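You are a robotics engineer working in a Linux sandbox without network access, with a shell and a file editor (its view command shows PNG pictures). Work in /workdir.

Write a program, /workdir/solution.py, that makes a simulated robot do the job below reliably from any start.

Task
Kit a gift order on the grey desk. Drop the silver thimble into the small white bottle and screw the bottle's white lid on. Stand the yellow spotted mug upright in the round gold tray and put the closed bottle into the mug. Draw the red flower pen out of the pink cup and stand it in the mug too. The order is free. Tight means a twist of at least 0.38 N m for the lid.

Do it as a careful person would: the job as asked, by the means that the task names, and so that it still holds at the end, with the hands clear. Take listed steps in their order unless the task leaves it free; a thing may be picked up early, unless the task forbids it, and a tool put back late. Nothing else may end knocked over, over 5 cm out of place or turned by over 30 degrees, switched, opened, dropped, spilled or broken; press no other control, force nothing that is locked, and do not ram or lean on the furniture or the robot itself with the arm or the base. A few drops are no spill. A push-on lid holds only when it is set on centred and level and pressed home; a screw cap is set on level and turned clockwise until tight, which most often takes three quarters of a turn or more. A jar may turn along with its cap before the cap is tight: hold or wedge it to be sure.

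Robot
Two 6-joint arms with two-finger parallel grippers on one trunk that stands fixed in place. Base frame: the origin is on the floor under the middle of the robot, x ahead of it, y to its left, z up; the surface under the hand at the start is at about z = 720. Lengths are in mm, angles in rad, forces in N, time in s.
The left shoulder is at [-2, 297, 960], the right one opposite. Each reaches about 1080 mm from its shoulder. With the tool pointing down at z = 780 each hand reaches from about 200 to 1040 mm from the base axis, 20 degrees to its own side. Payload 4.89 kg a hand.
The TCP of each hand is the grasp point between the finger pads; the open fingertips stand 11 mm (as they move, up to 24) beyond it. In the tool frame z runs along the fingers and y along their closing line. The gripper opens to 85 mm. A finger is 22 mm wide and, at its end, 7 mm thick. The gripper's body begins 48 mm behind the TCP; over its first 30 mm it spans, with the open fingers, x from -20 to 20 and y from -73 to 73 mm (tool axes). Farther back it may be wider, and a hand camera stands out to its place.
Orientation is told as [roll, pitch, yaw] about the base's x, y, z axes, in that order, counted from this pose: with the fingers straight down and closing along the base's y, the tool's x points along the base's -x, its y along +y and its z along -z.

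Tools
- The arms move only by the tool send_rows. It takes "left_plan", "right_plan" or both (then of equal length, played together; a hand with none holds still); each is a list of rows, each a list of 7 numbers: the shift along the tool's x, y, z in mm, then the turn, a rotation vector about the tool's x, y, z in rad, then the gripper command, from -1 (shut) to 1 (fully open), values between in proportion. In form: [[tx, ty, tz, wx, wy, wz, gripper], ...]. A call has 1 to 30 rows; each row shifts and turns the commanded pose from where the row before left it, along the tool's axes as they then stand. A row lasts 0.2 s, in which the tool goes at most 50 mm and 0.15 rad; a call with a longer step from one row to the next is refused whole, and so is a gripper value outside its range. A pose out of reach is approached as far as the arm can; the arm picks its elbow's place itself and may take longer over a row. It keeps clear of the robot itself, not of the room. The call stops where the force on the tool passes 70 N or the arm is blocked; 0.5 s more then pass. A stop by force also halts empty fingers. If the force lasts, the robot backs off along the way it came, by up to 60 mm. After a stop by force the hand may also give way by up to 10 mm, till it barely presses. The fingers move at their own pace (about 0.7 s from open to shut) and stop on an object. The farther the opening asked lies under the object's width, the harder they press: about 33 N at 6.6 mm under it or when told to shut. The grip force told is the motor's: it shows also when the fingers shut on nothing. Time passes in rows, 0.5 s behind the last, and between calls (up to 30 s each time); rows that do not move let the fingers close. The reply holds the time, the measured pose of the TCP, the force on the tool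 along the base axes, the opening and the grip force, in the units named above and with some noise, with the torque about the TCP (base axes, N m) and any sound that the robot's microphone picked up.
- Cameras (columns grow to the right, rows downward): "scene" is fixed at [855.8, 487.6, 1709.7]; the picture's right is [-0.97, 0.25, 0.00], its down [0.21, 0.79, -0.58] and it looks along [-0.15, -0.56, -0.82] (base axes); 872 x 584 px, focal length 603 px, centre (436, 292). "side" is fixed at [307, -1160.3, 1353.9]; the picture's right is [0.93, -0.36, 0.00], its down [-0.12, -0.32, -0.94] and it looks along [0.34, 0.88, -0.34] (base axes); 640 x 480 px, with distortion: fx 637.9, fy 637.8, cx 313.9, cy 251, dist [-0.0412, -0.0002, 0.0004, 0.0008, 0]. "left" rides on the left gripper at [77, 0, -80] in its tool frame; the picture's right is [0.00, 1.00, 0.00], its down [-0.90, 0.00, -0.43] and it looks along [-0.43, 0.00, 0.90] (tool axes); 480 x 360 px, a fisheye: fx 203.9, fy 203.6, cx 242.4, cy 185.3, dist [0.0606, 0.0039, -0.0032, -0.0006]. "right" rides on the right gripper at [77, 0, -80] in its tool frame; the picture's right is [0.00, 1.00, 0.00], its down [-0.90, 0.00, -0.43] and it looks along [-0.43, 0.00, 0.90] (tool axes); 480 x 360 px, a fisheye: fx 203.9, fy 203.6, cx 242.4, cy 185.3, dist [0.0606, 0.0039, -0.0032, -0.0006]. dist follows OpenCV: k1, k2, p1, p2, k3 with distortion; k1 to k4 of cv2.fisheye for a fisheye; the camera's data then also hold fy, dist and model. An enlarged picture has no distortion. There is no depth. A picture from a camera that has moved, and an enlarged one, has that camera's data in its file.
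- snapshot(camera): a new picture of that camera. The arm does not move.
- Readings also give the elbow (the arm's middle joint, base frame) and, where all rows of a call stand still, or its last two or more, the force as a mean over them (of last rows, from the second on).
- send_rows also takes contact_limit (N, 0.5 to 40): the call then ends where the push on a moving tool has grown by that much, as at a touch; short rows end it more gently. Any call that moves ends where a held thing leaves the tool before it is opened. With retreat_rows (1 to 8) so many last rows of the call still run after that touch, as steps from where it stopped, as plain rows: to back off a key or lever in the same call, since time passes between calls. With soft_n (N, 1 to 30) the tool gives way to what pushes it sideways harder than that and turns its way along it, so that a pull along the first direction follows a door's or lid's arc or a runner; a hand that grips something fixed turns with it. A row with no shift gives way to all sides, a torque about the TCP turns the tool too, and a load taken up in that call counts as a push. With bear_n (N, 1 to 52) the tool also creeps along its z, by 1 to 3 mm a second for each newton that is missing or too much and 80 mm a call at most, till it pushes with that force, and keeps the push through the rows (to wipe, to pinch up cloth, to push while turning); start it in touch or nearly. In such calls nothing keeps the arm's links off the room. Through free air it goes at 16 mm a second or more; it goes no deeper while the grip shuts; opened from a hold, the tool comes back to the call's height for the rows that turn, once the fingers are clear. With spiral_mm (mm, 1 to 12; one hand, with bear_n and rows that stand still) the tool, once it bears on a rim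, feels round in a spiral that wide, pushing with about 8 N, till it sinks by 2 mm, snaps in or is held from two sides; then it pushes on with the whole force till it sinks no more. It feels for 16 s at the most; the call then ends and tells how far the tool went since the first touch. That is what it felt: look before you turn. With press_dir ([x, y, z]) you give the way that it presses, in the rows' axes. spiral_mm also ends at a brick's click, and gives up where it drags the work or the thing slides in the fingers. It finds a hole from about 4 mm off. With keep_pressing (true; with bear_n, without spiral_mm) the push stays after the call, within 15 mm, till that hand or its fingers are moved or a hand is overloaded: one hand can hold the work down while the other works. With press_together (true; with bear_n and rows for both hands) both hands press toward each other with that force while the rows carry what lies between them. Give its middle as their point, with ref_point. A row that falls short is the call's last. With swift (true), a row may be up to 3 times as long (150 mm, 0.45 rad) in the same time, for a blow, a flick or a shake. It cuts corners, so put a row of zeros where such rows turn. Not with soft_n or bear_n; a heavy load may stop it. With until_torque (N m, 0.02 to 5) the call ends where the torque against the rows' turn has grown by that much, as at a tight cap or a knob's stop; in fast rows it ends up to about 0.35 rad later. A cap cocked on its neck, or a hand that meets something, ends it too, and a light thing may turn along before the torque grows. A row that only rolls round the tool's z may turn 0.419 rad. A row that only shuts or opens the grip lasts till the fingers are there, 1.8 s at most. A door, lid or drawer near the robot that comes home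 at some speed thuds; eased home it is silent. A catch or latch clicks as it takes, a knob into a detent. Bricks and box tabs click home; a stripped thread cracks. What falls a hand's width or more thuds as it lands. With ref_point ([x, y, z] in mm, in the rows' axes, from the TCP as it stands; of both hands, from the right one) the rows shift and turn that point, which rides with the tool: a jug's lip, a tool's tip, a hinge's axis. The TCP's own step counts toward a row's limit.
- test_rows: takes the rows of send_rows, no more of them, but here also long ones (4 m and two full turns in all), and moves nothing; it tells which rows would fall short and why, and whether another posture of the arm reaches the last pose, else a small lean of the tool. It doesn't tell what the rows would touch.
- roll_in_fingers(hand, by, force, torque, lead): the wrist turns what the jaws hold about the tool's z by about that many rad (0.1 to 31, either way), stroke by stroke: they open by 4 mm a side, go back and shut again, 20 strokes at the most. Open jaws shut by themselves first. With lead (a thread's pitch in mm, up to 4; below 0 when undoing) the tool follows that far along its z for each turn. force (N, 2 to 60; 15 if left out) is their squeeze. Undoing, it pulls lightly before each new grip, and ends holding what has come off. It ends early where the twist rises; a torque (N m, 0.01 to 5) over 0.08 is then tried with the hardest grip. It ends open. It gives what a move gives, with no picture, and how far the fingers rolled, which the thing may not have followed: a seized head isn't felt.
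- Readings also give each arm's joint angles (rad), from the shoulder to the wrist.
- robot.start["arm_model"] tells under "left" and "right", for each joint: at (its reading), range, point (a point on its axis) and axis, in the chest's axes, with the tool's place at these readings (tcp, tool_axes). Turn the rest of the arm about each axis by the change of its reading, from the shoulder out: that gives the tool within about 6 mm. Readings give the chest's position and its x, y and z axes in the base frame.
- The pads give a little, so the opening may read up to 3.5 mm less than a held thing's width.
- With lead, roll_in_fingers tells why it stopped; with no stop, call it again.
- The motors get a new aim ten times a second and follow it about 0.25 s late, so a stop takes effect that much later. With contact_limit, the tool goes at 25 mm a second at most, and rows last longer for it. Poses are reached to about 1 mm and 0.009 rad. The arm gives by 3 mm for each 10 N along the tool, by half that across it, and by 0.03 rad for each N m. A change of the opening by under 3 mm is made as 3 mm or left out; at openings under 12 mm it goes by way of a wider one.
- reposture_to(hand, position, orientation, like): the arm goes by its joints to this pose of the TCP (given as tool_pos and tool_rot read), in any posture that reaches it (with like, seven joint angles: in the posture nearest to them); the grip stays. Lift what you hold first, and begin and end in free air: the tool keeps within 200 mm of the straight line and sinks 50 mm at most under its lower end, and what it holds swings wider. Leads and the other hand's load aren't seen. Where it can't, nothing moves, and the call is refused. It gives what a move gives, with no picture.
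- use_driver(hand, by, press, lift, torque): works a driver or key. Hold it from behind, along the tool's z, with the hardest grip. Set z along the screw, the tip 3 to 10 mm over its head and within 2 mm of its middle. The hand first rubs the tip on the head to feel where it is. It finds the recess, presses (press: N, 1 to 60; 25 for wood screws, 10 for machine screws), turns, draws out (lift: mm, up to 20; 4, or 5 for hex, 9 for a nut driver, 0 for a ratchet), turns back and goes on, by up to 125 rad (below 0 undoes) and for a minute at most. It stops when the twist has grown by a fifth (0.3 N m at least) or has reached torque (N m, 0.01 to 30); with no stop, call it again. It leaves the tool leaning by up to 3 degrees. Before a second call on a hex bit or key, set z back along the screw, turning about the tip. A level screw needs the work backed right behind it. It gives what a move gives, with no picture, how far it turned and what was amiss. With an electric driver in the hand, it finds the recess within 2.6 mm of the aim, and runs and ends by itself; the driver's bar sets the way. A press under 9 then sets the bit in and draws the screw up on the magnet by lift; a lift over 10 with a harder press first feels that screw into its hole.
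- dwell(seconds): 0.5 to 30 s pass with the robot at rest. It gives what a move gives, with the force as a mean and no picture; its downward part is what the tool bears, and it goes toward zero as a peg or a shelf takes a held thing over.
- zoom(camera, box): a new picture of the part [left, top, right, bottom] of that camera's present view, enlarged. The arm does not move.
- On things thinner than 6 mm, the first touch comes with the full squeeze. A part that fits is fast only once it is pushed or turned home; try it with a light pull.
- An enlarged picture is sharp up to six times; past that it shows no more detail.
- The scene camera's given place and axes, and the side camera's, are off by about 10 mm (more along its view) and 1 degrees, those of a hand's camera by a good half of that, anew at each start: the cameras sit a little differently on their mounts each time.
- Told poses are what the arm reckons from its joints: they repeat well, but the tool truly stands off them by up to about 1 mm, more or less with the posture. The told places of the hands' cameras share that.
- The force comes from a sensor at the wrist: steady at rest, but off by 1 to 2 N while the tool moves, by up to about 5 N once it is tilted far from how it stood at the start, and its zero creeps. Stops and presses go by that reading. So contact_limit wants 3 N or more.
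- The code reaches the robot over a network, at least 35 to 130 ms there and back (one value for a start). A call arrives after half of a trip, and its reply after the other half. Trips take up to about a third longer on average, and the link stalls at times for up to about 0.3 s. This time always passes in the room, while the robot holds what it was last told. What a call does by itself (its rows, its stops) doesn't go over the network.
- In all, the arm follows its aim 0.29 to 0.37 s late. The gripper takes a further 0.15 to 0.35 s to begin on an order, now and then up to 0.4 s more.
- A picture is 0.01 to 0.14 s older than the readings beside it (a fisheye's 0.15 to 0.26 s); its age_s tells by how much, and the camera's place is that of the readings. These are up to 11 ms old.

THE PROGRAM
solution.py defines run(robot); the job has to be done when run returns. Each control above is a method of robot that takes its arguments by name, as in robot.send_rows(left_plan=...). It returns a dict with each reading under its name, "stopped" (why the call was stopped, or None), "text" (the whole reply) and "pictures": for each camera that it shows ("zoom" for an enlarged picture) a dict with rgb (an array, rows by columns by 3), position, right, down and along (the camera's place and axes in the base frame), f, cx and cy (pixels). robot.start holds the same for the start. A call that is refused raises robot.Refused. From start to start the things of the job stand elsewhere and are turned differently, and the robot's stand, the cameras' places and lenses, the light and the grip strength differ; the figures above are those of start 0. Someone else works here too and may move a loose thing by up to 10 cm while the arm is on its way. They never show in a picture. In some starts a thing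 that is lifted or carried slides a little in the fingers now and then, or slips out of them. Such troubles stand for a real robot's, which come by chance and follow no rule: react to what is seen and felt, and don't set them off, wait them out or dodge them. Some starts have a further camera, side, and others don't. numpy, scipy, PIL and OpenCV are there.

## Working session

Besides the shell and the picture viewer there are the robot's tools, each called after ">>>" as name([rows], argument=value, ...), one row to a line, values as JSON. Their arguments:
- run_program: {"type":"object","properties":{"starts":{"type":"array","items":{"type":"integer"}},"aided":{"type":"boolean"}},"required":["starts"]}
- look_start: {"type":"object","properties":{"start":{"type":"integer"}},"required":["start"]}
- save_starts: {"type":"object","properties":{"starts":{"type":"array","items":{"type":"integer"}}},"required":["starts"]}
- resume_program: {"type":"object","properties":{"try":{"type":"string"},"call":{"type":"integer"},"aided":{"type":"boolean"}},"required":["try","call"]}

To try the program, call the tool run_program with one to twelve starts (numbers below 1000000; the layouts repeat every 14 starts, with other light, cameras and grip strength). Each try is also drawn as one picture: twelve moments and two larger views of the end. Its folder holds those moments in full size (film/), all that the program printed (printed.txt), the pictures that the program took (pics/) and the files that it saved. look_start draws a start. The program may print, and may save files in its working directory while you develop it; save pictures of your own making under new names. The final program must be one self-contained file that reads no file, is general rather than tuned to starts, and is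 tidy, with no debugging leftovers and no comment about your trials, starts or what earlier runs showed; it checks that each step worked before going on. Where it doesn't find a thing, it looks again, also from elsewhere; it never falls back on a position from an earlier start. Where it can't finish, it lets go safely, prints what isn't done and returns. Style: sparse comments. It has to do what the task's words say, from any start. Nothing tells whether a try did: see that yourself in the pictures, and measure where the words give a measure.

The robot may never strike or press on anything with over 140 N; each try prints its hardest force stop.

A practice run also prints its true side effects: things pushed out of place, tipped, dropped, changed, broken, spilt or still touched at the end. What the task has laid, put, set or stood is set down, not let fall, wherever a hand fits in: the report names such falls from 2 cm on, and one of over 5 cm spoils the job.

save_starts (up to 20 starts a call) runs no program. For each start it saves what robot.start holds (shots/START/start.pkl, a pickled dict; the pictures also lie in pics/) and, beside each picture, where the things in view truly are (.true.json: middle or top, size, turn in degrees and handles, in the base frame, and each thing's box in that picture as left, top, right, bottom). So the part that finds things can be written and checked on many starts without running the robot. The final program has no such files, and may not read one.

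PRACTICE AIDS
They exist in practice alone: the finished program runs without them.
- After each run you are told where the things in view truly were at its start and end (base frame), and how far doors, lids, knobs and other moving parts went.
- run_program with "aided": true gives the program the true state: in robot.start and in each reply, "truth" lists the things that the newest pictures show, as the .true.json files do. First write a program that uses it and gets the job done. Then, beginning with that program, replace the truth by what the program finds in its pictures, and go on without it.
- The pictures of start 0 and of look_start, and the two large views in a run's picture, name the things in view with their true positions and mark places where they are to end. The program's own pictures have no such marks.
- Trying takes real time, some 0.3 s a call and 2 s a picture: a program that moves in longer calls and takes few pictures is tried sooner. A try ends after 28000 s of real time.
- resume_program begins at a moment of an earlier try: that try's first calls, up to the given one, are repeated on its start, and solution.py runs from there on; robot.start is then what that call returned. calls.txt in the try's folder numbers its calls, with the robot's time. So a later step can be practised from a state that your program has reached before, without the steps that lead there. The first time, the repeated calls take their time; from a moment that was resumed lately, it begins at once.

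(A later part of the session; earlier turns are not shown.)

>>> run_program(starts=[1012,1072,1042,1044,1053,1052,1024,1060,1073,1021], aided=true)

```text
start 1012: the program ran to its end; ended at 587 s after 383 calls; force stops 0; side effects: none; picture: runs/046_start1012/film.png
truly, at the start (base frame, mm): thimble middle [694.0, -143.0, 751.0], turned -46.0 degrees; calcium bottle middle [706.0, -270.0, 775.0], turned -143.0 degrees; mug middle [895.0, -258.0, 795.0], turned -45.0 degrees; coin dish middle [803.0, 44.0, 752.0], turned -160.0 degrees; flower pen middle [874.0, -458.0, 830.0], turned -22.0 degrees; scanner lid middle [577.0, -637.0, 880.0], turned to -0.0 degrees (shut 0.0, open 65.0); printer ink door middle [456.0, -569.0, 813.0], turned to -0.0 degrees (shut 0.0, open 85.0); ink cartridge middle [488.0, -601.0, 804.0], turned -135.0 degrees; printer middle [548.0, -661.0, 854.0], turned -135.0 degrees; printer power key middle [374.0, -730.0, 872.0], slid to -0.0 (shut 0.0, open 2.0); printer copy key middle [398.0, -754.0, 872.0], slid to -0.0 (shut 0.0, open 2.0); printer scan key middle [423.0, -779.0, 872.0], slid to -0.0 (shut 0.0, open 2.0); memo pad middle [767.0, -342.0, 758.0], turned -33.0 degrees; memo pad middle [764.0, -339.0, 746.0], turned -45.0 degrees; lid middle [707.0, -70.0, 747.0], turned -45.0 degrees
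truly, at the end (base frame, mm): thimble middle [801.0, 52.0, 765.0], turned -78.0 degrees; calcium bottle middle [804.0, 48.0, 785.0], turned -155.0 degrees; mug middle [816.0, 35.0, 801.0], turned -42.0 degrees; coin dish middle [803.0, 44.0, 752.0], turned -160.0 degrees; flower pen middle [822.0, 25.0, 839.0], turned 64.0 degrees; printer ink door middle [456.0, -569.0, 813.0], turned to -0.0 degrees (shut 0.0, open 85.0); scanner lid middle [577.0, -637.0, 880.0], turned to -0.0 degrees (shut 0.0, open 65.0); ink cartridge middle [488.0, -601.0, 804.0], turned -135.0 degrees; printer power key middle [374.0, -730.0, 872.0], slid to -0.0 (shut 0.0, open 2.0); printer middle [548.0, -661.0, 854.0], turned -135.0 degrees; printer copy key middle [398.0, -754.0, 872.0], slid to -0.0 (shut 0.0, open 2.0); memo pad middle [767.0, -342.0, 758.0], turned -33.0 degrees; memo pad middle [764.0, -339.0, 746.0], turned -45.0 degrees; printer scan key middle [423.0, -779.0, 872.0], slid to -0.0 (shut 0.0, open 2.0)
truly, parts that move: scanner lid turns from 0 (shut) to 65 (open) degrees: -0 at the start, -0 to -0 on the way, -0 at the end; printer ink door turns from 0 (shut) to 85 (open) degrees: -0 at the start, -0 to -0 on the way, -0 at the end; printer power key slides from 0 (shut) to 2 (open) mm: -0 at the start, -0 to -0 on the way, -0 at the end; printer copy key slides from 0 (shut) to 2 (open) mm: -0 at the start, -0 to -0 on the way, -0 at the end; printer scan key slides from 0 (shut) to 2 (open) mm: -0 at the start, -0 to -0 on the way, -0 at the end; monitor power key slides from 0 (shut) to 2 (open) mm: -0 at the start, -0 to -0 on the way, -0 at the end; top desk drawer slides from 0 (shut) to 336 (open) mm: 0 at the start, 0 to 0 on the way, 0 at the end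; keyboard tray slides from 0 (shut) to 250 (open) mm: 0 at the start, 0 to 0 on the way, 0 at the end
The gift order is kitted.

start 1072: the program ran to its end; ended at 227 s after 151 calls; force stops 1, the hardest at 70 N; side effects: none; picture: runs/046_start1072/film.png
truly, at the start (base frame, mm): thimble middle [562.0, -165.0, 751.0], turned 91.0 degrees; calcium bottle middle [670.0, -274.0, 775.0], turned 85.0 degrees; mug middle [860.0, -294.0, 795.0], turned -45.0 degrees; coin dish middle [870.0, 31.0, 752.0], turned 138.0 degrees; flower pen middle [838.0, -494.0, 830.0], turned -22.0 degrees; scanner lid middle [541.0, -672.0, 880.0], turned to -0.0 degrees (shut 0.0, open 65.0); memo pad middle [731.0, -378.0, 758.0], turned -33.0 degrees; memo pad middle [728.0, -375.0, 746.0], turned -45.0 degrees; pen cup middle [867.0, -499.0, 795.0], turned -45.0 degrees; printer ink door middle [420.0, -604.0, 813.0], turned to -0.0 degrees (shut 0.0, open 85.0); ink cartridge middle [453.0, -636.0, 804.0], turned -135.0 degrees; lid middle [672.0, -106.0, 747.0], turned -45.0 degrees; printer middle [512.0, -696.0, 854.0], turned -135.0 degrees; small pail middle [962.0, -382.0, 817.0], turned -75.0 degrees
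truly, at the end (base frame, mm): thimble middle [552.0, -150.0, 755.0], turned 98.0 degrees; calcium bottle middle [553.0, -149.0, 775.0], turned 75.0 degrees; mug middle [860.0, -294.0, 795.0], turned -45.0 degrees; coin dish middle [870.0, 31.0, 752.0], turned 138.0 degrees; flower pen middle [838.0, -494.0, 830.0], turned -22.0 degrees; lid middle [672.0, -106.0, 747.0], turned -45.0 degrees; memo pad middle [731.0, -378.0, 758.0], turned -33.0 degrees; memo pad middle [728.0, -375.0, 746.0], turned -45.0 degrees
truly, parts that move: scanner lid turns from 0 (shut) to 65 (open) degrees: -0 at the start, -0 to -0 on the way, -0 at the end; printer ink door turns from 0 (shut) to 85 (open) degrees: -0 at the start, -0 to -0 on the way, -0 at the end; printer power key slides from 0 (shut) to 2 (open) mm: -0 at the start, -0 to -0 on the way, -0 at the end; keyboard tray slides from 0 (shut) to 250 (open) mm: 0 at the start, 0 to 0 on the way, 0 at the end; monitor power key slides from 0 (shut) to 2 (open) mm: -0 at the start, -0 to -0 on the way, -0 at the end; top desk drawer slides from 0 (shut) to 336 (open) mm: 0 at the start, 0 to 0 on the way, 0 at the end
Trouble: the right hand missed the thimble.
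Stopped: the right hand stopped in row 3 (right hand): the force on the tool passed its limit at 70 N (the readings are from after the stop); the commanded pose is now the measured one. Not done: set the lid on the bottle; screw the lid tight; bring the mug within reach of both hands; put the bottle into the mug; stand the pen in the mug; stand the mug in the tray; check the finished order.

start 1042: the program ran to its end; ended at 582 s after 362 calls; force stops 0; side effects: none; picture: runs/046_start1042/film.png
truly, at the start (base frame, mm): thimble middle [785.0, -141.0, 751.0], turned 17.0 degrees; calcium bottle middle [513.0, -129.0, 775.0], turned -94.0 degrees; mug middle [895.0, -259.0, 795.0], turned -45.0 degrees; coin dish middle [928.0, 74.0, 752.0], turned -133.0 degrees; flower pen middle [873.0, -459.0, 830.0], turned -22.0 degrees; scanner lid middle [577.0, -637.0, 880.0], turned to -0.0 degrees (shut 0.0, open 65.0); printer ink door middle [456.0, -569.0, 813.0], turned to -0.0 degrees (shut 0.0, open 85.0); ink cartridge middle [488.0, -601.0, 804.0], turned -135.0 degrees; printer middle [548.0, -661.0, 854.0], turned -135.0 degrees; memo pad middle [767.0, -342.0, 758.0], turned -33.0 degrees; memo pad middle [764.0, -339.0, 746.0], turned -45.0 degrees; pen cup middle [902.0, -464.0, 795.0], turned -45.0 degrees; printer power key middle [373.0, -730.0, 872.0], slid to -0.0 (shut 0.0, open 2.0); printer copy key middle [398.0, -754.0, 872.0], slid to -0.0 (shut 0.0, open 2.0)
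truly, at the end (base frame, mm): thimble middle [934.0, 80.0, 762.0], turned 10.0 degrees; calcium bottle middle [927.0, 81.0, 785.0], turned -96.0 degrees; mug middle [938.0, 65.0, 801.0], turned -45.0 degrees; coin dish middle [928.0, 74.0, 752.0], turned -133.0 degrees; flower pen middle [944.0, 55.0, 839.0], turned 58.0 degrees; printer ink door middle [456.0, -569.0, 813.0], turned to -0.0 degrees (shut 0.0, open 85.0); scanner lid middle [577.0, -637.0, 880.0], turned to -0.0 degrees (shut 0.0, open 65.0); ink cartridge middle [488.0, -601.0, 804.0], turned -135.0 degrees; printer power key middle [373.0, -730.0, 872.0], slid to -0.0 (shut 0.0, open 2.0); printer middle [548.0, -661.0, 854.0], turned -135.0 degrees; printer copy key middle [398.0, -754.0, 872.0], slid to -0.0 (shut 0.0, open 2.0); memo pad middle [767.0, -342.0, 758.0], turned -33.0 degrees; memo pad middle [764.0, -339.0, 746.0], turned -45.0 degrees; printer scan key middle [423.0, -779.0, 872.0], slid to -0.0 (shut 0.0, open 2.0)
truly, parts that move: scanner lid turns from 0 (shut) to 65 (open) degrees: -0 at the start, -0 to -0 on the way, -0 at the end; printer ink door turns from 0 (shut) to 85 (open) degrees: -0 at the start, -0 to -0 on the way, -0 at the end; printer power key slides from 0 (shut) to 2 (open) mm: -0 at the start, -0 to -0 on the way, -0 at the end; printer copy key slides from 0 (shut) to 2 (open) mm: -0 at the start, -0 to -0 on the way, -0 at the end; printer scan key slides from 0 (shut) to 2 (open) mm: -0 at the start, -0 to -0 on the way, -0 at the end; monitor power key slides from 0 (shut) to 2 (open) mm: -0 at the start, -0 to -0 on the way, -0 at the end; top desk drawer slides from 0 (shut) to 336 (open) mm: 0 at the start, 0 to 0 on the way, 0 at the end;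 keyboard tray slides from 0 (shut) to 250 (open) mm: 0 at the start, 0 to 0 on the way, 0 at the end
The gift order is kitted.

start 1044: the program ran to its end; ended at 562 s after 349 calls; force stops 0; side effects: none; picture: runs/046_start1044/film.png
truly, at the start (base frame, mm): thimble middle [562.0, -165.0, 751.0], turned 91.0 degrees; calcium bottle middle [670.0, -274.0, 775.0], turned 85.0 degrees; mug middle [860.0, -294.0, 795.0], turned -45.0 degrees; coin dish middle [870.0, 31.0, 752.0], turned 138.0 degrees; flower pen middle [838.0, -494.0, 830.0], turned -22.0 degrees; scanner lid middle [541.0, -672.0, 880.0], turned to -0.0 degrees (shut 0.0, open 65.0); printer ink door middle [420.0, -604.0, 813.0], turned to -0.0 degrees (shut 0.0, open 85.0); ink cartridge middle [453.0, -636.0, 804.0], turned -135.0 degrees; memo pad middle [731.0, -378.0, 758.0], turned -33.0 degrees; memo pad middle [728.0, -375.0, 746.0], turned -45.0 degrees; printer middle [512.0, -696.0, 854.0], turned -135.0 degrees; pen cup middle [867.0, -499.0, 795.0], turned -45.0 degrees; lid middle [672.0, -106.0, 747.0], turned -45.0 degrees
truly, at the end (base frame, mm): thimble middle [870.0, 39.0, 765.0], turned 89.0 degrees; calcium bottle middle [870.0, 37.0, 785.0], turned 84.0 degrees; mug middle [880.0, 21.0, 801.0], turned -48.0 degrees; coin dish middle [870.0, 31.0, 752.0], turned 138.0 degrees; flower pen middle [886.0, 10.0, 839.0], turned 62.0 degrees; printer ink door middle [420.0, -604.0, 813.0], turned to -0.0 degrees (shut 0.0, open 85.0); scanner lid middle [541.0, -672.0, 880.0], turned to -0.0 degrees (shut 0.0, open 65.0); ink cartridge middle [453.0, -636.0, 804.0], turned -135.0 degrees; memo pad middle [731.0, -378.0, 758.0],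 turned -33.0 degrees; memo pad middle [728.0, -375.0, 746.0], turned -45.0 degrees; printer middle [512.0, -696.0, 854.0], turned -135.0 degrees; printer power key middle [338.0, -765.0, 872.0], slid to -0.0 (shut 0.0, open 2.0)
truly, parts that move: scanner lid turns from 0 (shut) to 65 (open) degrees: -0 at the start, -0 to -0 on the way, -0 at the end; printer ink door turns from 0 (shut) to 85 (open) degrees: -0 at the start, -0 to -0 on the way, -0 at the end; monitor power key slides from 0 (shut) to 2 (open) mm: -0 at the start, -0 to -0 on the way, -0 at the end; printer power key slides from 0 (shut) to 2 (open) mm: -0 at the start, -0 to -0 on the way, -0 at the end; keyboard tray slides from 0 (shut) to 250 (open) mm: 0 at the start, 0 to 0 on the way, 0 at the end; top desk drawer slides from 0 (shut) to 336 (open) mm: 0 at the start, 0 to 0 on the way, 0 at the end
The gift order is kitted.

start 1053: the program ran to its end; ended at 566 s after 373 calls; force stops 0; side effects: none; picture: runs/046_start1053/film.png
truly, at the start (base frame, mm): thimble middle [558.0, -167.0, 751.0], turned 45.0 degrees; calcium bottle middle [776.0, -147.0, 775.0], turned 136.0 degrees; mug middle [833.0, -243.0, 795.0], turned 133.0 degrees; coin dish middle [905.0, 106.0, 752.0], turned -165.0 degrees; flower pen middle [874.0, -458.0, 830.0], turned -22.0 degrees; scanner lid middle [577.0, -637.0, 880.0], turned to -0.0 degrees (shut 0.0, open 65.0); memo pad middle [767.0, -342.0, 758.0], turned -33.0 degrees; printer ink door middle [456.0, -569.0, 813.0], turned to -0.0 degrees (shut 0.0, open 85.0); memo pad middle [764.0, -339.0, 746.0], turned -45.0 degrees; ink cartridge middle [488.0, -601.0, 804.0], turned -135.0 degrees; pen cup middle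 [902.0, -463.0, 795.0], turned -45.0 degrees; printer middle [548.0, -661.0, 854.0], turned -135.0 degrees
truly, at the end (base frame, mm): thimble middle [902.0, 114.0, 765.0], turned 41.0 degrees; calcium bottle middle [902.0, 114.0, 785.0], turned 134.0 degrees; mug middle [893.0, 122.0, 801.0], turned 130.0 degrees; coin dish middle [905.0, 106.0, 752.0], turned -165.0 degrees; flower pen middle [930.0, 103.0, 839.0], turned 83.0 degrees; printer ink door middle [456.0, -569.0, 813.0], turned to -0.0 degrees (shut 0.0, open 85.0); scanner lid middle [577.0, -637.0, 880.0], turned to -0.0 degrees (shut 0.0, open 65.0); ink cartridge middle [488.0, -601.0, 804.0], turned -135.0 degrees; printer power key middle [374.0, -730.0, 872.0], slid to -0.0 (shut 0.0, open 2.0); printer middle [548.0, -661.0, 854.0], turned -135.0 degrees; printer copy key middle [398.0, -754.0, 872.0], slid to -0.0 (shut 0.0, open 2.0); memo pad middle [767.0, -342.0, 758.0], turned -33.0 degrees; memo pad middle [764.0, -339.0, 746.0], turned -45.0 degrees; printer scan key middle [423.0, -779.0, 872.0], slid to -0.0 (shut 0.0, open 2.0)
truly, parts that move: scanner lid turns from 0 (shut) to 65 (open) degrees: -0 at the start, -0 to -0 on the way, -0 at the end; printer ink door turns from 0 (shut) to 85 (open) degrees: -0 at the start, -0 to -0 on the way, -0 at the end; monitor power key slides from 0 (shut) to 2 (open) mm: -0 at the start, -0 to -0 on the way, -0 at the end; printer power key slides from 0 (shut) to 2 (open) mm: -0 at the start, -0 to -0 on the way, -0 at the end; printer copy key slides from 0 (shut) to 2 (open) mm: -0 at the start, -0 to -0 on the way, -0 at the end; printer scan key slides from 0 (shut) to 2 (open) mm: -0 at the start, -0 to -0 on the way, -0 at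 the end; top desk drawer slides from 0 (shut) to 336 (open) mm: 0 at the start, 0 to 0 on the way, 0 at the end; keyboard tray slides from 0 (shut) to 250 (open) mm: 0 at the start, 0 to 0 on the way, 0 at the end
The gift order is kitted.

start 1052: the program ran to its end; ended at 580 s after 348 calls; force stops 0; side effects: none; picture: runs/046_start1052/film.png
truly, at the start (base frame, mm): thimble middle [612.0, -105.0, 751.0], turned 69.0 degrees; calcium bottle middle [630.0, -168.0, 775.0], turned 120.0 degrees; mug middle [895.0, -259.0, 795.0], turned -45.0 degrees; coin dish middle [869.0, 103.0, 752.0], turned 153.0 degrees; flower pen middle [873.0, -459.0, 830.0], turned -22.0 degrees; scanner lid middle [577.0, -637.0, 880.0], turned to -0.0 degrees (shut 0.0, open 65.0); printer ink door middle [456.0, -569.0, 813.0], turned to -0.0 degrees (shut 0.0, open 85.0); ink cartridge middle [488.0, -601.0, 804.0], turned -135.0 degrees; printer middle [548.0, -661.0, 854.0], turned -135.0 degrees; memo pad middle [767.0, -342.0, 758.0], turned -33.0 degrees; printer power key middle [373.0, -730.0, 872.0], slid to -0.0 (shut 0.0, open 2.0)
truly, at the end (base frame, mm): thimble middle [869.0, 109.0, 762.0], turned 156.0 degrees; calcium bottle middle [869.0, 109.0, 785.0], turned 109.0 degrees; mug middle [879.0, 93.0, 801.0], turned -47.0 degrees; coin dish middle [869.0, 103.0, 752.0], turned 153.0 degrees; flower pen middle [886.0, 84.0, 839.0], turned 69.0 degrees; printer ink door middle [456.0, -569.0, 813.0], turned to -0.0 degrees (shut 0.0, open 85.0); scanner lid middle [577.0, -637.0, 880.0], turned to -0.0 degrees (shut 0.0, open 65.0); ink cartridge middle [488.0, -601.0, 804.0], turned -135.0 degrees; printer power key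 middle [373.0, -730.0, 872.0], slid to -0.0 (shut 0.0, open 2.0); printer middle [548.0, -661.0, 854.0], turned -135.0 degrees; printer copy key middle [398.0, -754.0, 872.0], slid to -0.0 (shut 0.0, open 2.0); memo pad middle [767.0, -342.0, 758.0], turned -33.0 degrees; memo pad middle [764.0, -339.0, 746.0], turned -45.0 degrees; printer scan key middle [423.0, -779.0, 872.0], slid to -0.0 (shut 0.0, open 2.0)
truly, parts that move: scanner lid turns from 0 (shut) to 65 (open) degrees: -0 at the start, -0 to -0 on the way, -0 at the end; printer ink door turns from 0 (shut) to 85 (open) degrees: -0 at the start, -0 to -0 on the way, -0 at the end; printer power key slides from 0 (shut) to 2 (open) mm: -0 at the start, -0 to -0 on the way, -0 at the end; printer copy key slides from 0 (shut) to 2 (open) mm: -0 at the start, -0 to -0 on the way, -0 at the end; printer scan key slides from 0 (shut) to 2 (open) mm: -0 at the start, -0 to -0 on the way, -0 at the end; monitor power key slides from 0 (shut) to 2 (open) mm: -0 at the start, -0 to -0 on the way, -0 at the end; top desk drawer slides from 0 (shut) to 336 (open) mm: 0 at the start, 0 to 0 on the way, 0 at the end; keyboard tray slides from 0 (shut) to 250 (open) mm: 0 at the start, 0 to 0 on the way, 0 at the end
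The gift order is kitted.

start 1024: the program ran to its end; ended at 541 s after 351 calls; force stops 0; side effects: none; picture: runs/046_start1024/film.png
truly, at the start (base frame, mm): thimble middle [612.0, -104.0, 751.0], turned 69.0 degrees; calcium bottle middle [630.0, -167.0, 775.0], turned 120.0 degrees; mug middle [895.0, -258.0, 795.0], turned -45.0 degrees; coin dish middle [869.0, 103.0, 752.0], turned 153.0 degrees; flower pen middle [874.0, -458.0, 830.0], turned -22.0 degrees; scanner lid middle [577.0, -637.0, 880.0], turned to -0.0 degrees (shut 0.0, open 65.0); printer ink door middle [456.0, -569.0, 813.0], turned to -0.0 degrees (shut 0.0, open 85.0); ink cartridge middle [488.0, -601.0, 804.0], turned -135.0 degrees; memo pad middle [767.0, -342.0, 758.0], turned -33.0 degrees; printer middle [548.0, -661.0, 854.0], turned -135.0 degrees; memo pad middle [764.0, -339.0, 746.0], turned -45.0 degrees; printer power key middle [374.0, -730.0, 872.0], slid to -0.0 (shut 0.0, open 2.0); pen cup middle [902.0, -463.0, 795.0], turned -45.0 degrees; printer copy key middle [398.0, -754.0, 872.0], slid to -0.0 (shut 0.0, open 2.0)
truly, at the end (base frame, mm): thimble middle [865.0, 109.0, 762.0], turned 113.0 degrees; calcium bottle middle [866.0, 109.0, 785.0], turned 111.0 degrees; mug middle [878.0, 94.0, 801.0], turned -47.0 degrees; coin dish middle [869.0, 103.0, 752.0], turned 153.0 degrees; flower pen middle [884.0, 85.0, 839.0], turned 60.0 degrees; printer ink door middle [456.0, -569.0, 813.0], turned to -0.0 degrees (shut 0.0, open 85.0); scanner lid middle [577.0, -637.0, 880.0], turned to -0.0 degrees (shut 0.0, open 65.0); ink cartridge middle [488.0, -601.0, 804.0], turned -135.0 degrees; printer power key middle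 [374.0, -730.0, 872.0], slid to -0.0 (shut 0.0, open 2.0); printer middle [548.0, -661.0, 854.0], turned -135.0 degrees; printer copy key middle [398.0, -754.0, 872.0], slid to -0.0 (shut 0.0, open 2.0); memo pad middle [767.0, -342.0, 758.0], turned -33.0 degrees; memo pad middle [764.0, -339.0, 746.0], turned -45.0 degrees; printer scan key middle [423.0, -779.0, 872.0], slid to -0.0 (shut 0.0, open 2.0)
truly, parts that move: scanner lid turns from 0 (shut) to 65 (open) degrees: -0 at the start, -0 to -0 on the way, -0 at the end; printer ink door turns from 0 (shut) to 85 (open) degrees: -0 at the start, -0 to -0 on the way, -0 at the end; printer power key slides from 0 (shut) to 2 (open) mm: -0 at the start, -0 to -0 on the way, -0 at the end; printer copy key slides from 0 (shut) to 2 (open) mm: -0 at the start, -0 to -0 on the way, -0 at the end; monitor power key slides from 0 (shut) to 2 (open) mm: -0 at the start, -0 to -0 on the way, -0 at the end; printer scan key slides from 0 (shut) to 2 (open) mm: -0 at the start, -0 to -0 on the way, -0 at the end; top desk drawer slides from 0 (shut) to 336 (open) mm: 0 at the start, 0 to 0 on the way, 0 at the end; keyboard tray slides from 0 (shut) to 250 (open) mm: 0 at the start, 0 to 0 on the way, 0 at the end
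The gift order is kitted.

start 1060: the program ran to its end; ended at 513 s after 322 calls; force stops 0; side effects: none; picture: runs/046_start1060/film.png
truly, at the start (base frame, mm): thimble middle [644.0, -57.0, 751.0], turned 26.0 degrees; calcium bottle middle [661.0, -164.0, 775.0], turned 2.0 degrees; mug middle [931.0, -223.0, 795.0], turned -45.0 degrees; coin dish middle [864.0, 97.0, 752.0], turned -149.0 degrees; flower pen middle [909.0, -423.0, 830.0], turned -22.0 degrees; scanner lid middle [612.0, -601.0, 880.0], turned to -0.0 degrees (shut 0.0, open 65.0); printer ink door middle [491.0, -533.0, 813.0], turned to -0.0 degrees (shut 0.0, open 85.0); ink cartridge middle [523.0, -565.0, 804.0], turned -135.0 degrees; printer middle [583.0, -625.0, 854.0], turned -135.0 degrees; printer power key middle [409.0, -694.0, 872.0], slid to -0.0 (shut 0.0, open 2.0); printer copy key middle [434.0, -719.0, 872.0], slid to -0.0 (shut 0.0, open 2.0); printer scan key middle [459.0, -744.0, 872.0], slid to -0.0 (shut 0.0, open 2.0); memo pad middle [802.0, -307.0, 758.0], turned -33.0 degrees; lid middle [742.0, -35.0, 747.0], turned -45.0 degrees; memo pad middle [799.0, -304.0, 746.0], turned -45.0 degrees
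truly, at the end (base frame, mm): thimble middle [863.0, 107.0, 765.0], turned 28.0 degrees; calcium bottle middle [863.0, 106.0, 785.0], turned 2.0 degrees; mug middle [873.0, 90.0, 801.0], turned -47.0 degrees; coin dish middle [864.0, 97.0, 752.0], turned -149.0 degrees; flower pen middle [877.0, 78.0, 839.0], turned 31.0 degrees; printer ink door middle [491.0, -533.0, 813.0], turned to -0.0 degrees (shut 0.0, open 85.0); scanner lid middle [612.0, -601.0, 880.0], turned to -0.0 degrees (shut 0.0, open 65.0); ink cartridge middle [523.0, -565.0, 804.0], turned -135.0 degrees; printer power key middle [409.0, -694.0, 872.0], slid to -0.0 (shut 0.0, open 2.0); printer copy key middle [434.0, -719.0, 872.0], slid to -0.0 (shut 0.0, open 2.0); printer middle [583.0, -625.0, 854.0], turned -135.0 degrees; printer scan key middle [459.0, -744.0, 872.0], slid to -0.0 (shut 0.0, open 2.0)
truly, parts that move: scanner lid turns from 0 (shut) to 65 (open) degrees: -0 at the start, -0 to -0 on the way, -0 at the end; printer ink door turns from 0 (shut) to 85 (open) degrees: -0 at the start, -0 to -0 on the way, -0 at the end; printer power key slides from 0 (shut) to 2 (open) mm: -0 at the start, -0 to -0 on the way, -0 at the end; printer copy key slides from 0 (shut) to 2 (open) mm: -0 at the start, -0 to -0 on the way, -0 at the end; printer scan key slides from 0 (shut) to 2 (open) mm: -0 at the start, -0 to -0 on the way, -0 at the end; monitor power key slides from 0 (shut) to 2 (open) mm: -0 at the start, -0 to -0 on the way, -0 at the end; top desk drawer slides from 0 (shut) to 336 (open) mm: 0 at the start, 0 to 0 on the way, 0 at the end; keyboard tray slides from 0 (shut) to 250 (open) mm: 0 at the start, 0 to 0 on the way, 0 at the end
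The gift order is kitted.

start 1073: the program ran to its end; ended at 564 s after 360 calls; force stops 0; side effects: none; picture: runs/046_start1073/film.png
truly, at the start (base frame, mm): thimble middle [692.0, -307.0, 751.0], turned 67.0 degrees; calcium bottle middle [772.0, -210.0, 775.0], turned -136.0 degrees; mug middle [869.0, -292.0, 795.0], turned -40.0 degrees; coin dish middle [880.0, -24.0, 752.0], turned 92.0 degrees; flower pen middle [909.0, -494.0, 830.0], turned -22.0 degrees; scanner lid middle [612.0, -672.0, 880.0], turned to -0.0 degrees (shut 0.0, open 65.0); printer ink door middle [491.0, -604.0, 813.0], turned to -0.0 degrees (shut 0.0, open 85.0); ink cartridge middle [524.0, -636.0, 804.0], turned -135.0 degrees; printer middle [583.0, -696.0, 854.0], turned -135.0 degrees; printer power key middle [409.0, -765.0, 872.0], slid to -0.0 (shut 0.0, open 2.0); printer copy key middle [434.0, -790.0, 872.0], slid to -0.0 (shut 0.0, open 2.0); printer scan key middle [459.0, -814.0, 872.0], slid to -0.0 (shut 0.0, open 2.0); memo pad middle [802.0, -377.0, 758.0], turned -33.0 degrees; memo pad middle [799.0, -374.0, 746.0], turned -45.0 degrees
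truly, at the end (base frame, mm): thimble middle [877.0, -15.0, 765.0], turned 54.0 degrees; calcium bottle middle [879.0, -18.0, 785.0], turned -138.0 degrees; mug middle [892.0, -30.0, 801.0], turned -33.0 degrees; coin dish middle [880.0, -24.0, 752.0], turned 92.0 degrees; flower pen middle [898.0, -42.0, 839.0], turned 65.0 degrees; printer ink door middle [491.0, -604.0, 813.0], turned to -0.0 degrees (shut 0.0, open 85.0); ink cartridge middle [524.0, -636.0, 804.0], turned -135.0 degrees; scanner lid middle [612.0, -672.0, 880.0], turned to -0.0 degrees (shut 0.0, open 65.0); printer power key middle [409.0, -765.0, 872.0], slid to -0.0 (shut 0.0, open 2.0); printer middle [583.0, -696.0, 854.0], turned -135.0 degrees; printer copy key middle [434.0, -790.0, 872.0], slid to -0.0 (shut 0.0, open 2.0); memo pad middle [802.0, -377.0, 758.0], turned -33.0 degrees
truly, parts that move: scanner lid turns from 0 (shut) to 65 (open) degrees: -0 at the start, -0 to -0 on the way, -0 at the end; printer ink door turns from 0 (shut) to 85 (open) degrees: -0 at the start, -0 to -0 on the way, -0 at the end; printer power key slides from 0 (shut) to 2 (open) mm: -0 at the start, -0 to -0 on the way, -0 at the end; printer copy key slides from 0 (shut) to 2 (open) mm: -0 at the start, -0 to -0 on the way, -0 at the end; printer scan key slides from 0 (shut) to 2 (open) mm: -0 at the start, -0 to -0 on the way, -0 at the end; monitor power key slides from 0 (shut) to 2 (open) mm: -0 at the start, -0 to -0 on the way, -0 at the end; top desk drawer slides from 0 (shut) to 336 (open) mm: 0 at the start, 0 to 0 on the way, 0 at the end; keyboard tray slides from 0 (shut) to 250 (open) mm: 0 at the start, 0 to 0 on the way, 0 at the end
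The gift order is kitted.

start 1021: the program ran to its end; ended at 533 s after 358 calls; force stops 0; side effects: none; picture: runs/046_start1021/film.png
truly, at the start (base frame, mm): thimble middle [510.0, -196.0, 751.0], turned -18.0 degrees; calcium bottle middle [603.0, -316.0, 775.0], turned -32.0 degrees; mug middle [860.0, -294.0, 795.0], turned -45.0 degrees; coin dish middle [792.0, -31.0, 752.0], turned -88.0 degrees; flower pen middle [838.0, -494.0, 830.0], turned -22.0 degrees; printer ink door middle [421.0, -604.0, 813.0], turned to -0.0 degrees (shut 0.0, open 85.0); scanner lid middle [542.0, -672.0, 880.0], turned to -0.0 degrees (shut 0.0, open 65.0); ink cartridge middle [453.0, -636.0, 804.0], turned -135.0 degrees; memo pad middle [731.0, -377.0, 758.0], turned -33.0 degrees; memo pad middle [728.0, -374.0, 746.0], turned -45.0 degrees; printer middle [513.0, -696.0, 854.0], turned -135.0 degrees; lid middle [672.0, -106.0, 747.0], turned -45.0 degrees; printer power key middle [338.0, -765.0, 872.0], slid to -0.0 (shut 0.0, open 2.0)
truly, at the end (base frame, mm): thimble middle [790.0, -20.0, 765.0], turned -9.0 degrees; calcium bottle middle [792.0, -27.0, 785.0], turned -25.0 degrees; mug middle [803.0, -41.0, 801.0], turned -46.0 degrees; coin dish middle [792.0, -31.0, 752.0], turned -88.0 degrees; flower pen middle [809.0, -51.0, 839.0], turned 57.0 degrees; printer ink door middle [421.0, -604.0, 813.0], turned to -0.0 degrees (shut 0.0, open 85.0); scanner lid middle [542.0, -672.0, 880.0], turned to -0.0 degrees (shut 0.0, open 65.0); ink cartridge middle [453.0, -636.0, 804.0], turned -135.0 degrees; memo pad middle [731.0, -377.0, 758.0], turned -33.0 degrees; memo pad middle [728.0, -374.0, 746.0], turned -45.0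 degrees; printer middle [513.0, -696.0, 854.0], turned -135.0 degrees; printer power key middle [338.0, -765.0, 872.0], slid to -0.0 (shut 0.0, open 2.0)
truly, parts that move: printer ink door turns from 0 (shut) to 85 (open) degrees: -0 at the start, -0 to -0 on the way, -0 at the end; scanner lid turns from 0 (shut) to 65 (open) degrees: -0 at the start, -0 to -0 on the way, -0 at the end; printer power key slides from 0 (shut) to 2 (open) mm: -0 at the start, -0 to -0 on the way, -0 at the end; monitor power key slides from 0 (shut) to 2 (open) mm: -0 at the start, -0 to -0 on the way, -0 at the end; keyboard tray slides from 0 (shut) to 250 (open) mm: 0 at the start, 0 to 0 on the way, 0 at the end; top desk drawer slides from 0 (shut) to 336 (open) mm: 0 at the start, 0 to 0 on the way, 0 at the end
The gift order is kitted.
```

```bash
cd /workdir; ls runs | tail -12; cat runs/046_start1072/log.txt 2>/dev/null | tail -40; ls runs/046_start1072; tail -15 runs/046_start1072/calls.txt
```

```text
044_start51
045_start51
046_start1012
046_start1021
046_start1024
046_start1042
046_start1044
046_start1052
046_start1053
046_start1060
046_start1072
046_start1073
85 t125 take thimble 0.00 23.10
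86 t127 !! Trouble: the right hand missed the thimble.
87 t127    moved thimble (562.00 -165.00 751.00) (570.00 -263.00 751.00) 0
87 t127 scene ((thimble (570.00 -263.00 751.00) 0) (calcium bottle (670.00 -274.00 775.00) 0) (mug (860.00 -294.00 795.00) 0) (flower pen (838.00 -494.00 830.00) 29) (lid (672.00 -106.00 747.00) 0))
87 t127 STEP drop_thimble
89 t130 room [73.7 57.8 67.4 59.35 63.56 58.58 65.34 64.53 63.64 73.66 57.38 64.10 56.91 65.78 65.36 63.37]
92 t133 sight right thimble [561.9 -164.6 740.0] () 
92 t133 LOST thimble
95 t136 search thimble (([569.1 -263.5 740.0] 0.90) ([636.2 -13.1 740.0] 0.83) ([614.4 9.2 740.0] 0.81)) 
96 t136 sight right thimble [569.1 -263.5 740.0] (([0.06 0.51 0.00] 0.99) ([12.0 -10.2 0.0] 0.11)) 
96 t136    err thimble [-0.81 0.02] tilt 0 z (740.00 762.00)
96 t136 room [51.6 47.0 49.9 23.74 37.03 9.22 12.89 10.31 49.80 51.65 37.00 47.00 12.87 23.65 10.41 9.37]
100 t142 sight right thimble [569.2 -263.0 740.0] (([0.67 -0.14 0.00] 1.00) ([17.6 -1.6 0.0] 0.15)) 
100 t142    err thimble [-0.14 -0.12] tilt 0 z (740.00 762.00)
100 t142 room [51.3 46.9 49.6 23.28 36.48 8.91 12.47 9.90 49.53 51.32 36.53 46.82 12.39 23.18 9.98 9.06]
100 t142 room [51.3 46.9 49.6 23.28 36.48 8.91 12.47 9.90 49.53 51.32 36.53 46.82 12.39 23.18 9.98 9.06]
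103 t148 take thimble 16.80 28.40
111 t159    moved thimble (570.00 -263.00 751.00) (670.00 -273.00 880.00) 0
111 t159 sight right bottle [669.5 -273.1 740.0] (([0.43 0.14 0.00] 1.00) ([0.49 0.13 0.00] 1.00)) 
111 t159    err bottle [-0.1 1.0] tilt 0 z (740.00 810.00)
115 t165    moved thimble (670.00 -273.00 880.00) (669.00 -273.00 813.00) 0
115 t165 sight right bottle [669.9 -273.0 740.0] (([-0.17 -0.27 0.00] 0.69)) 
115 t165    err bottle [-0.25 0.75] tilt 0 z (740.00 810.00)
120 t173    moved thimble (669.00 -273.00 813.00) (669.00 -278.00 755.00) 0
120 t173 sight right bottle [669.9 -273.0 740.0] (([-0.34 -0.16 0.00] 1.00) ([-15.0 -1.3 0.0] 0.21)) 
120 t173    err bottle [-0.42 0.85] tilt 0 z (740.00 810.00)
121 t173 filled 1.59
121 t173 STEP seat_lid
122 t173 sight right lid [671.7 -105.2 740.0] (([-0.31 -0.32 0.00] 0.79) ([0.6 9.5 0.0] 0.49)) 
122 t173    err lid [-0.66 0.51] tilt 0 z (740.00 755.00)
123 t175 room [25.9 23.8 33.9 22.78 47.88 27.70 50.80 37.46 22.90 28.56 24.03 40.92 24.95 54.01 32.50 44.54]
130 t186 sight right bottle [669.6 -273.1 740.0] (([0.48 -0.23 0.00] 1.00) ([0.48 -0.30 0.00] 1.00)) 
130 t186    err bottle [0.06 0.62] tilt 0 z (740.00 810.00)
130 t186 room [25.4 23.4 33.4 22.37 47.39 27.30 50.46 37.16 22.47 28.11 23.60 40.41 24.66 53.51 32.17 44.23]
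130 t186 room [25.4 23.4 33.4 22.37 47.39 27.30 50.46 37.16 22.47 28.11 23.60 40.41 24.66 53.51 32.17 44.23]
134 t195 take bottle 40.50 28.80
143 t208 stop right stopped in row 3 (right hand): the force on the tool passed its limit at 70 N (the reading [556.6 -208.1 818.1 0.00 -0.00 0.01] 29.10
148 t222 stop right stopped in row 28 (right hand): the force on the tool changed by as much as was asked; the [553.0 -148.6 818.1 0.00 -0.01 0.01] 28.80
151 t226 !! Stopped: the right hand stopped in row 3 (right hand): the force on the tool passed its limit at 70 N (the readings are from after the stop); the commanded pose is now the measured one. Not done: set the lid on the bottle; screw the lid tight; bring the mug within reach of both hands; put the bottle into the mug; stand the pen in the mug; stand the mug in the tray; check the finished order.
151 t226 END
calls.txt
film
film.png
log.txt
pics
pics.pkl
printed.txt
solution.py
st_drop_thimble.pkl
st_seat_lid.pkl
st_survey.pkl
137 199.4 s send_rows
138 201.9 s send_rows
139 203.3 s send_rows
140 204.7 s send_rows
141 206.1 s send_rows
142 207.4 s send_rows
143 208.5 s send_rows
144 210.9 s send_rows
145 212.3 s send_rows
146 214.1 s send_rows
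147 215.4 s send_rows
148 221.6 s send_rows
149 223.0 s send_rows
150 225.6 s send_rows
151 226.5 s send_rows
```

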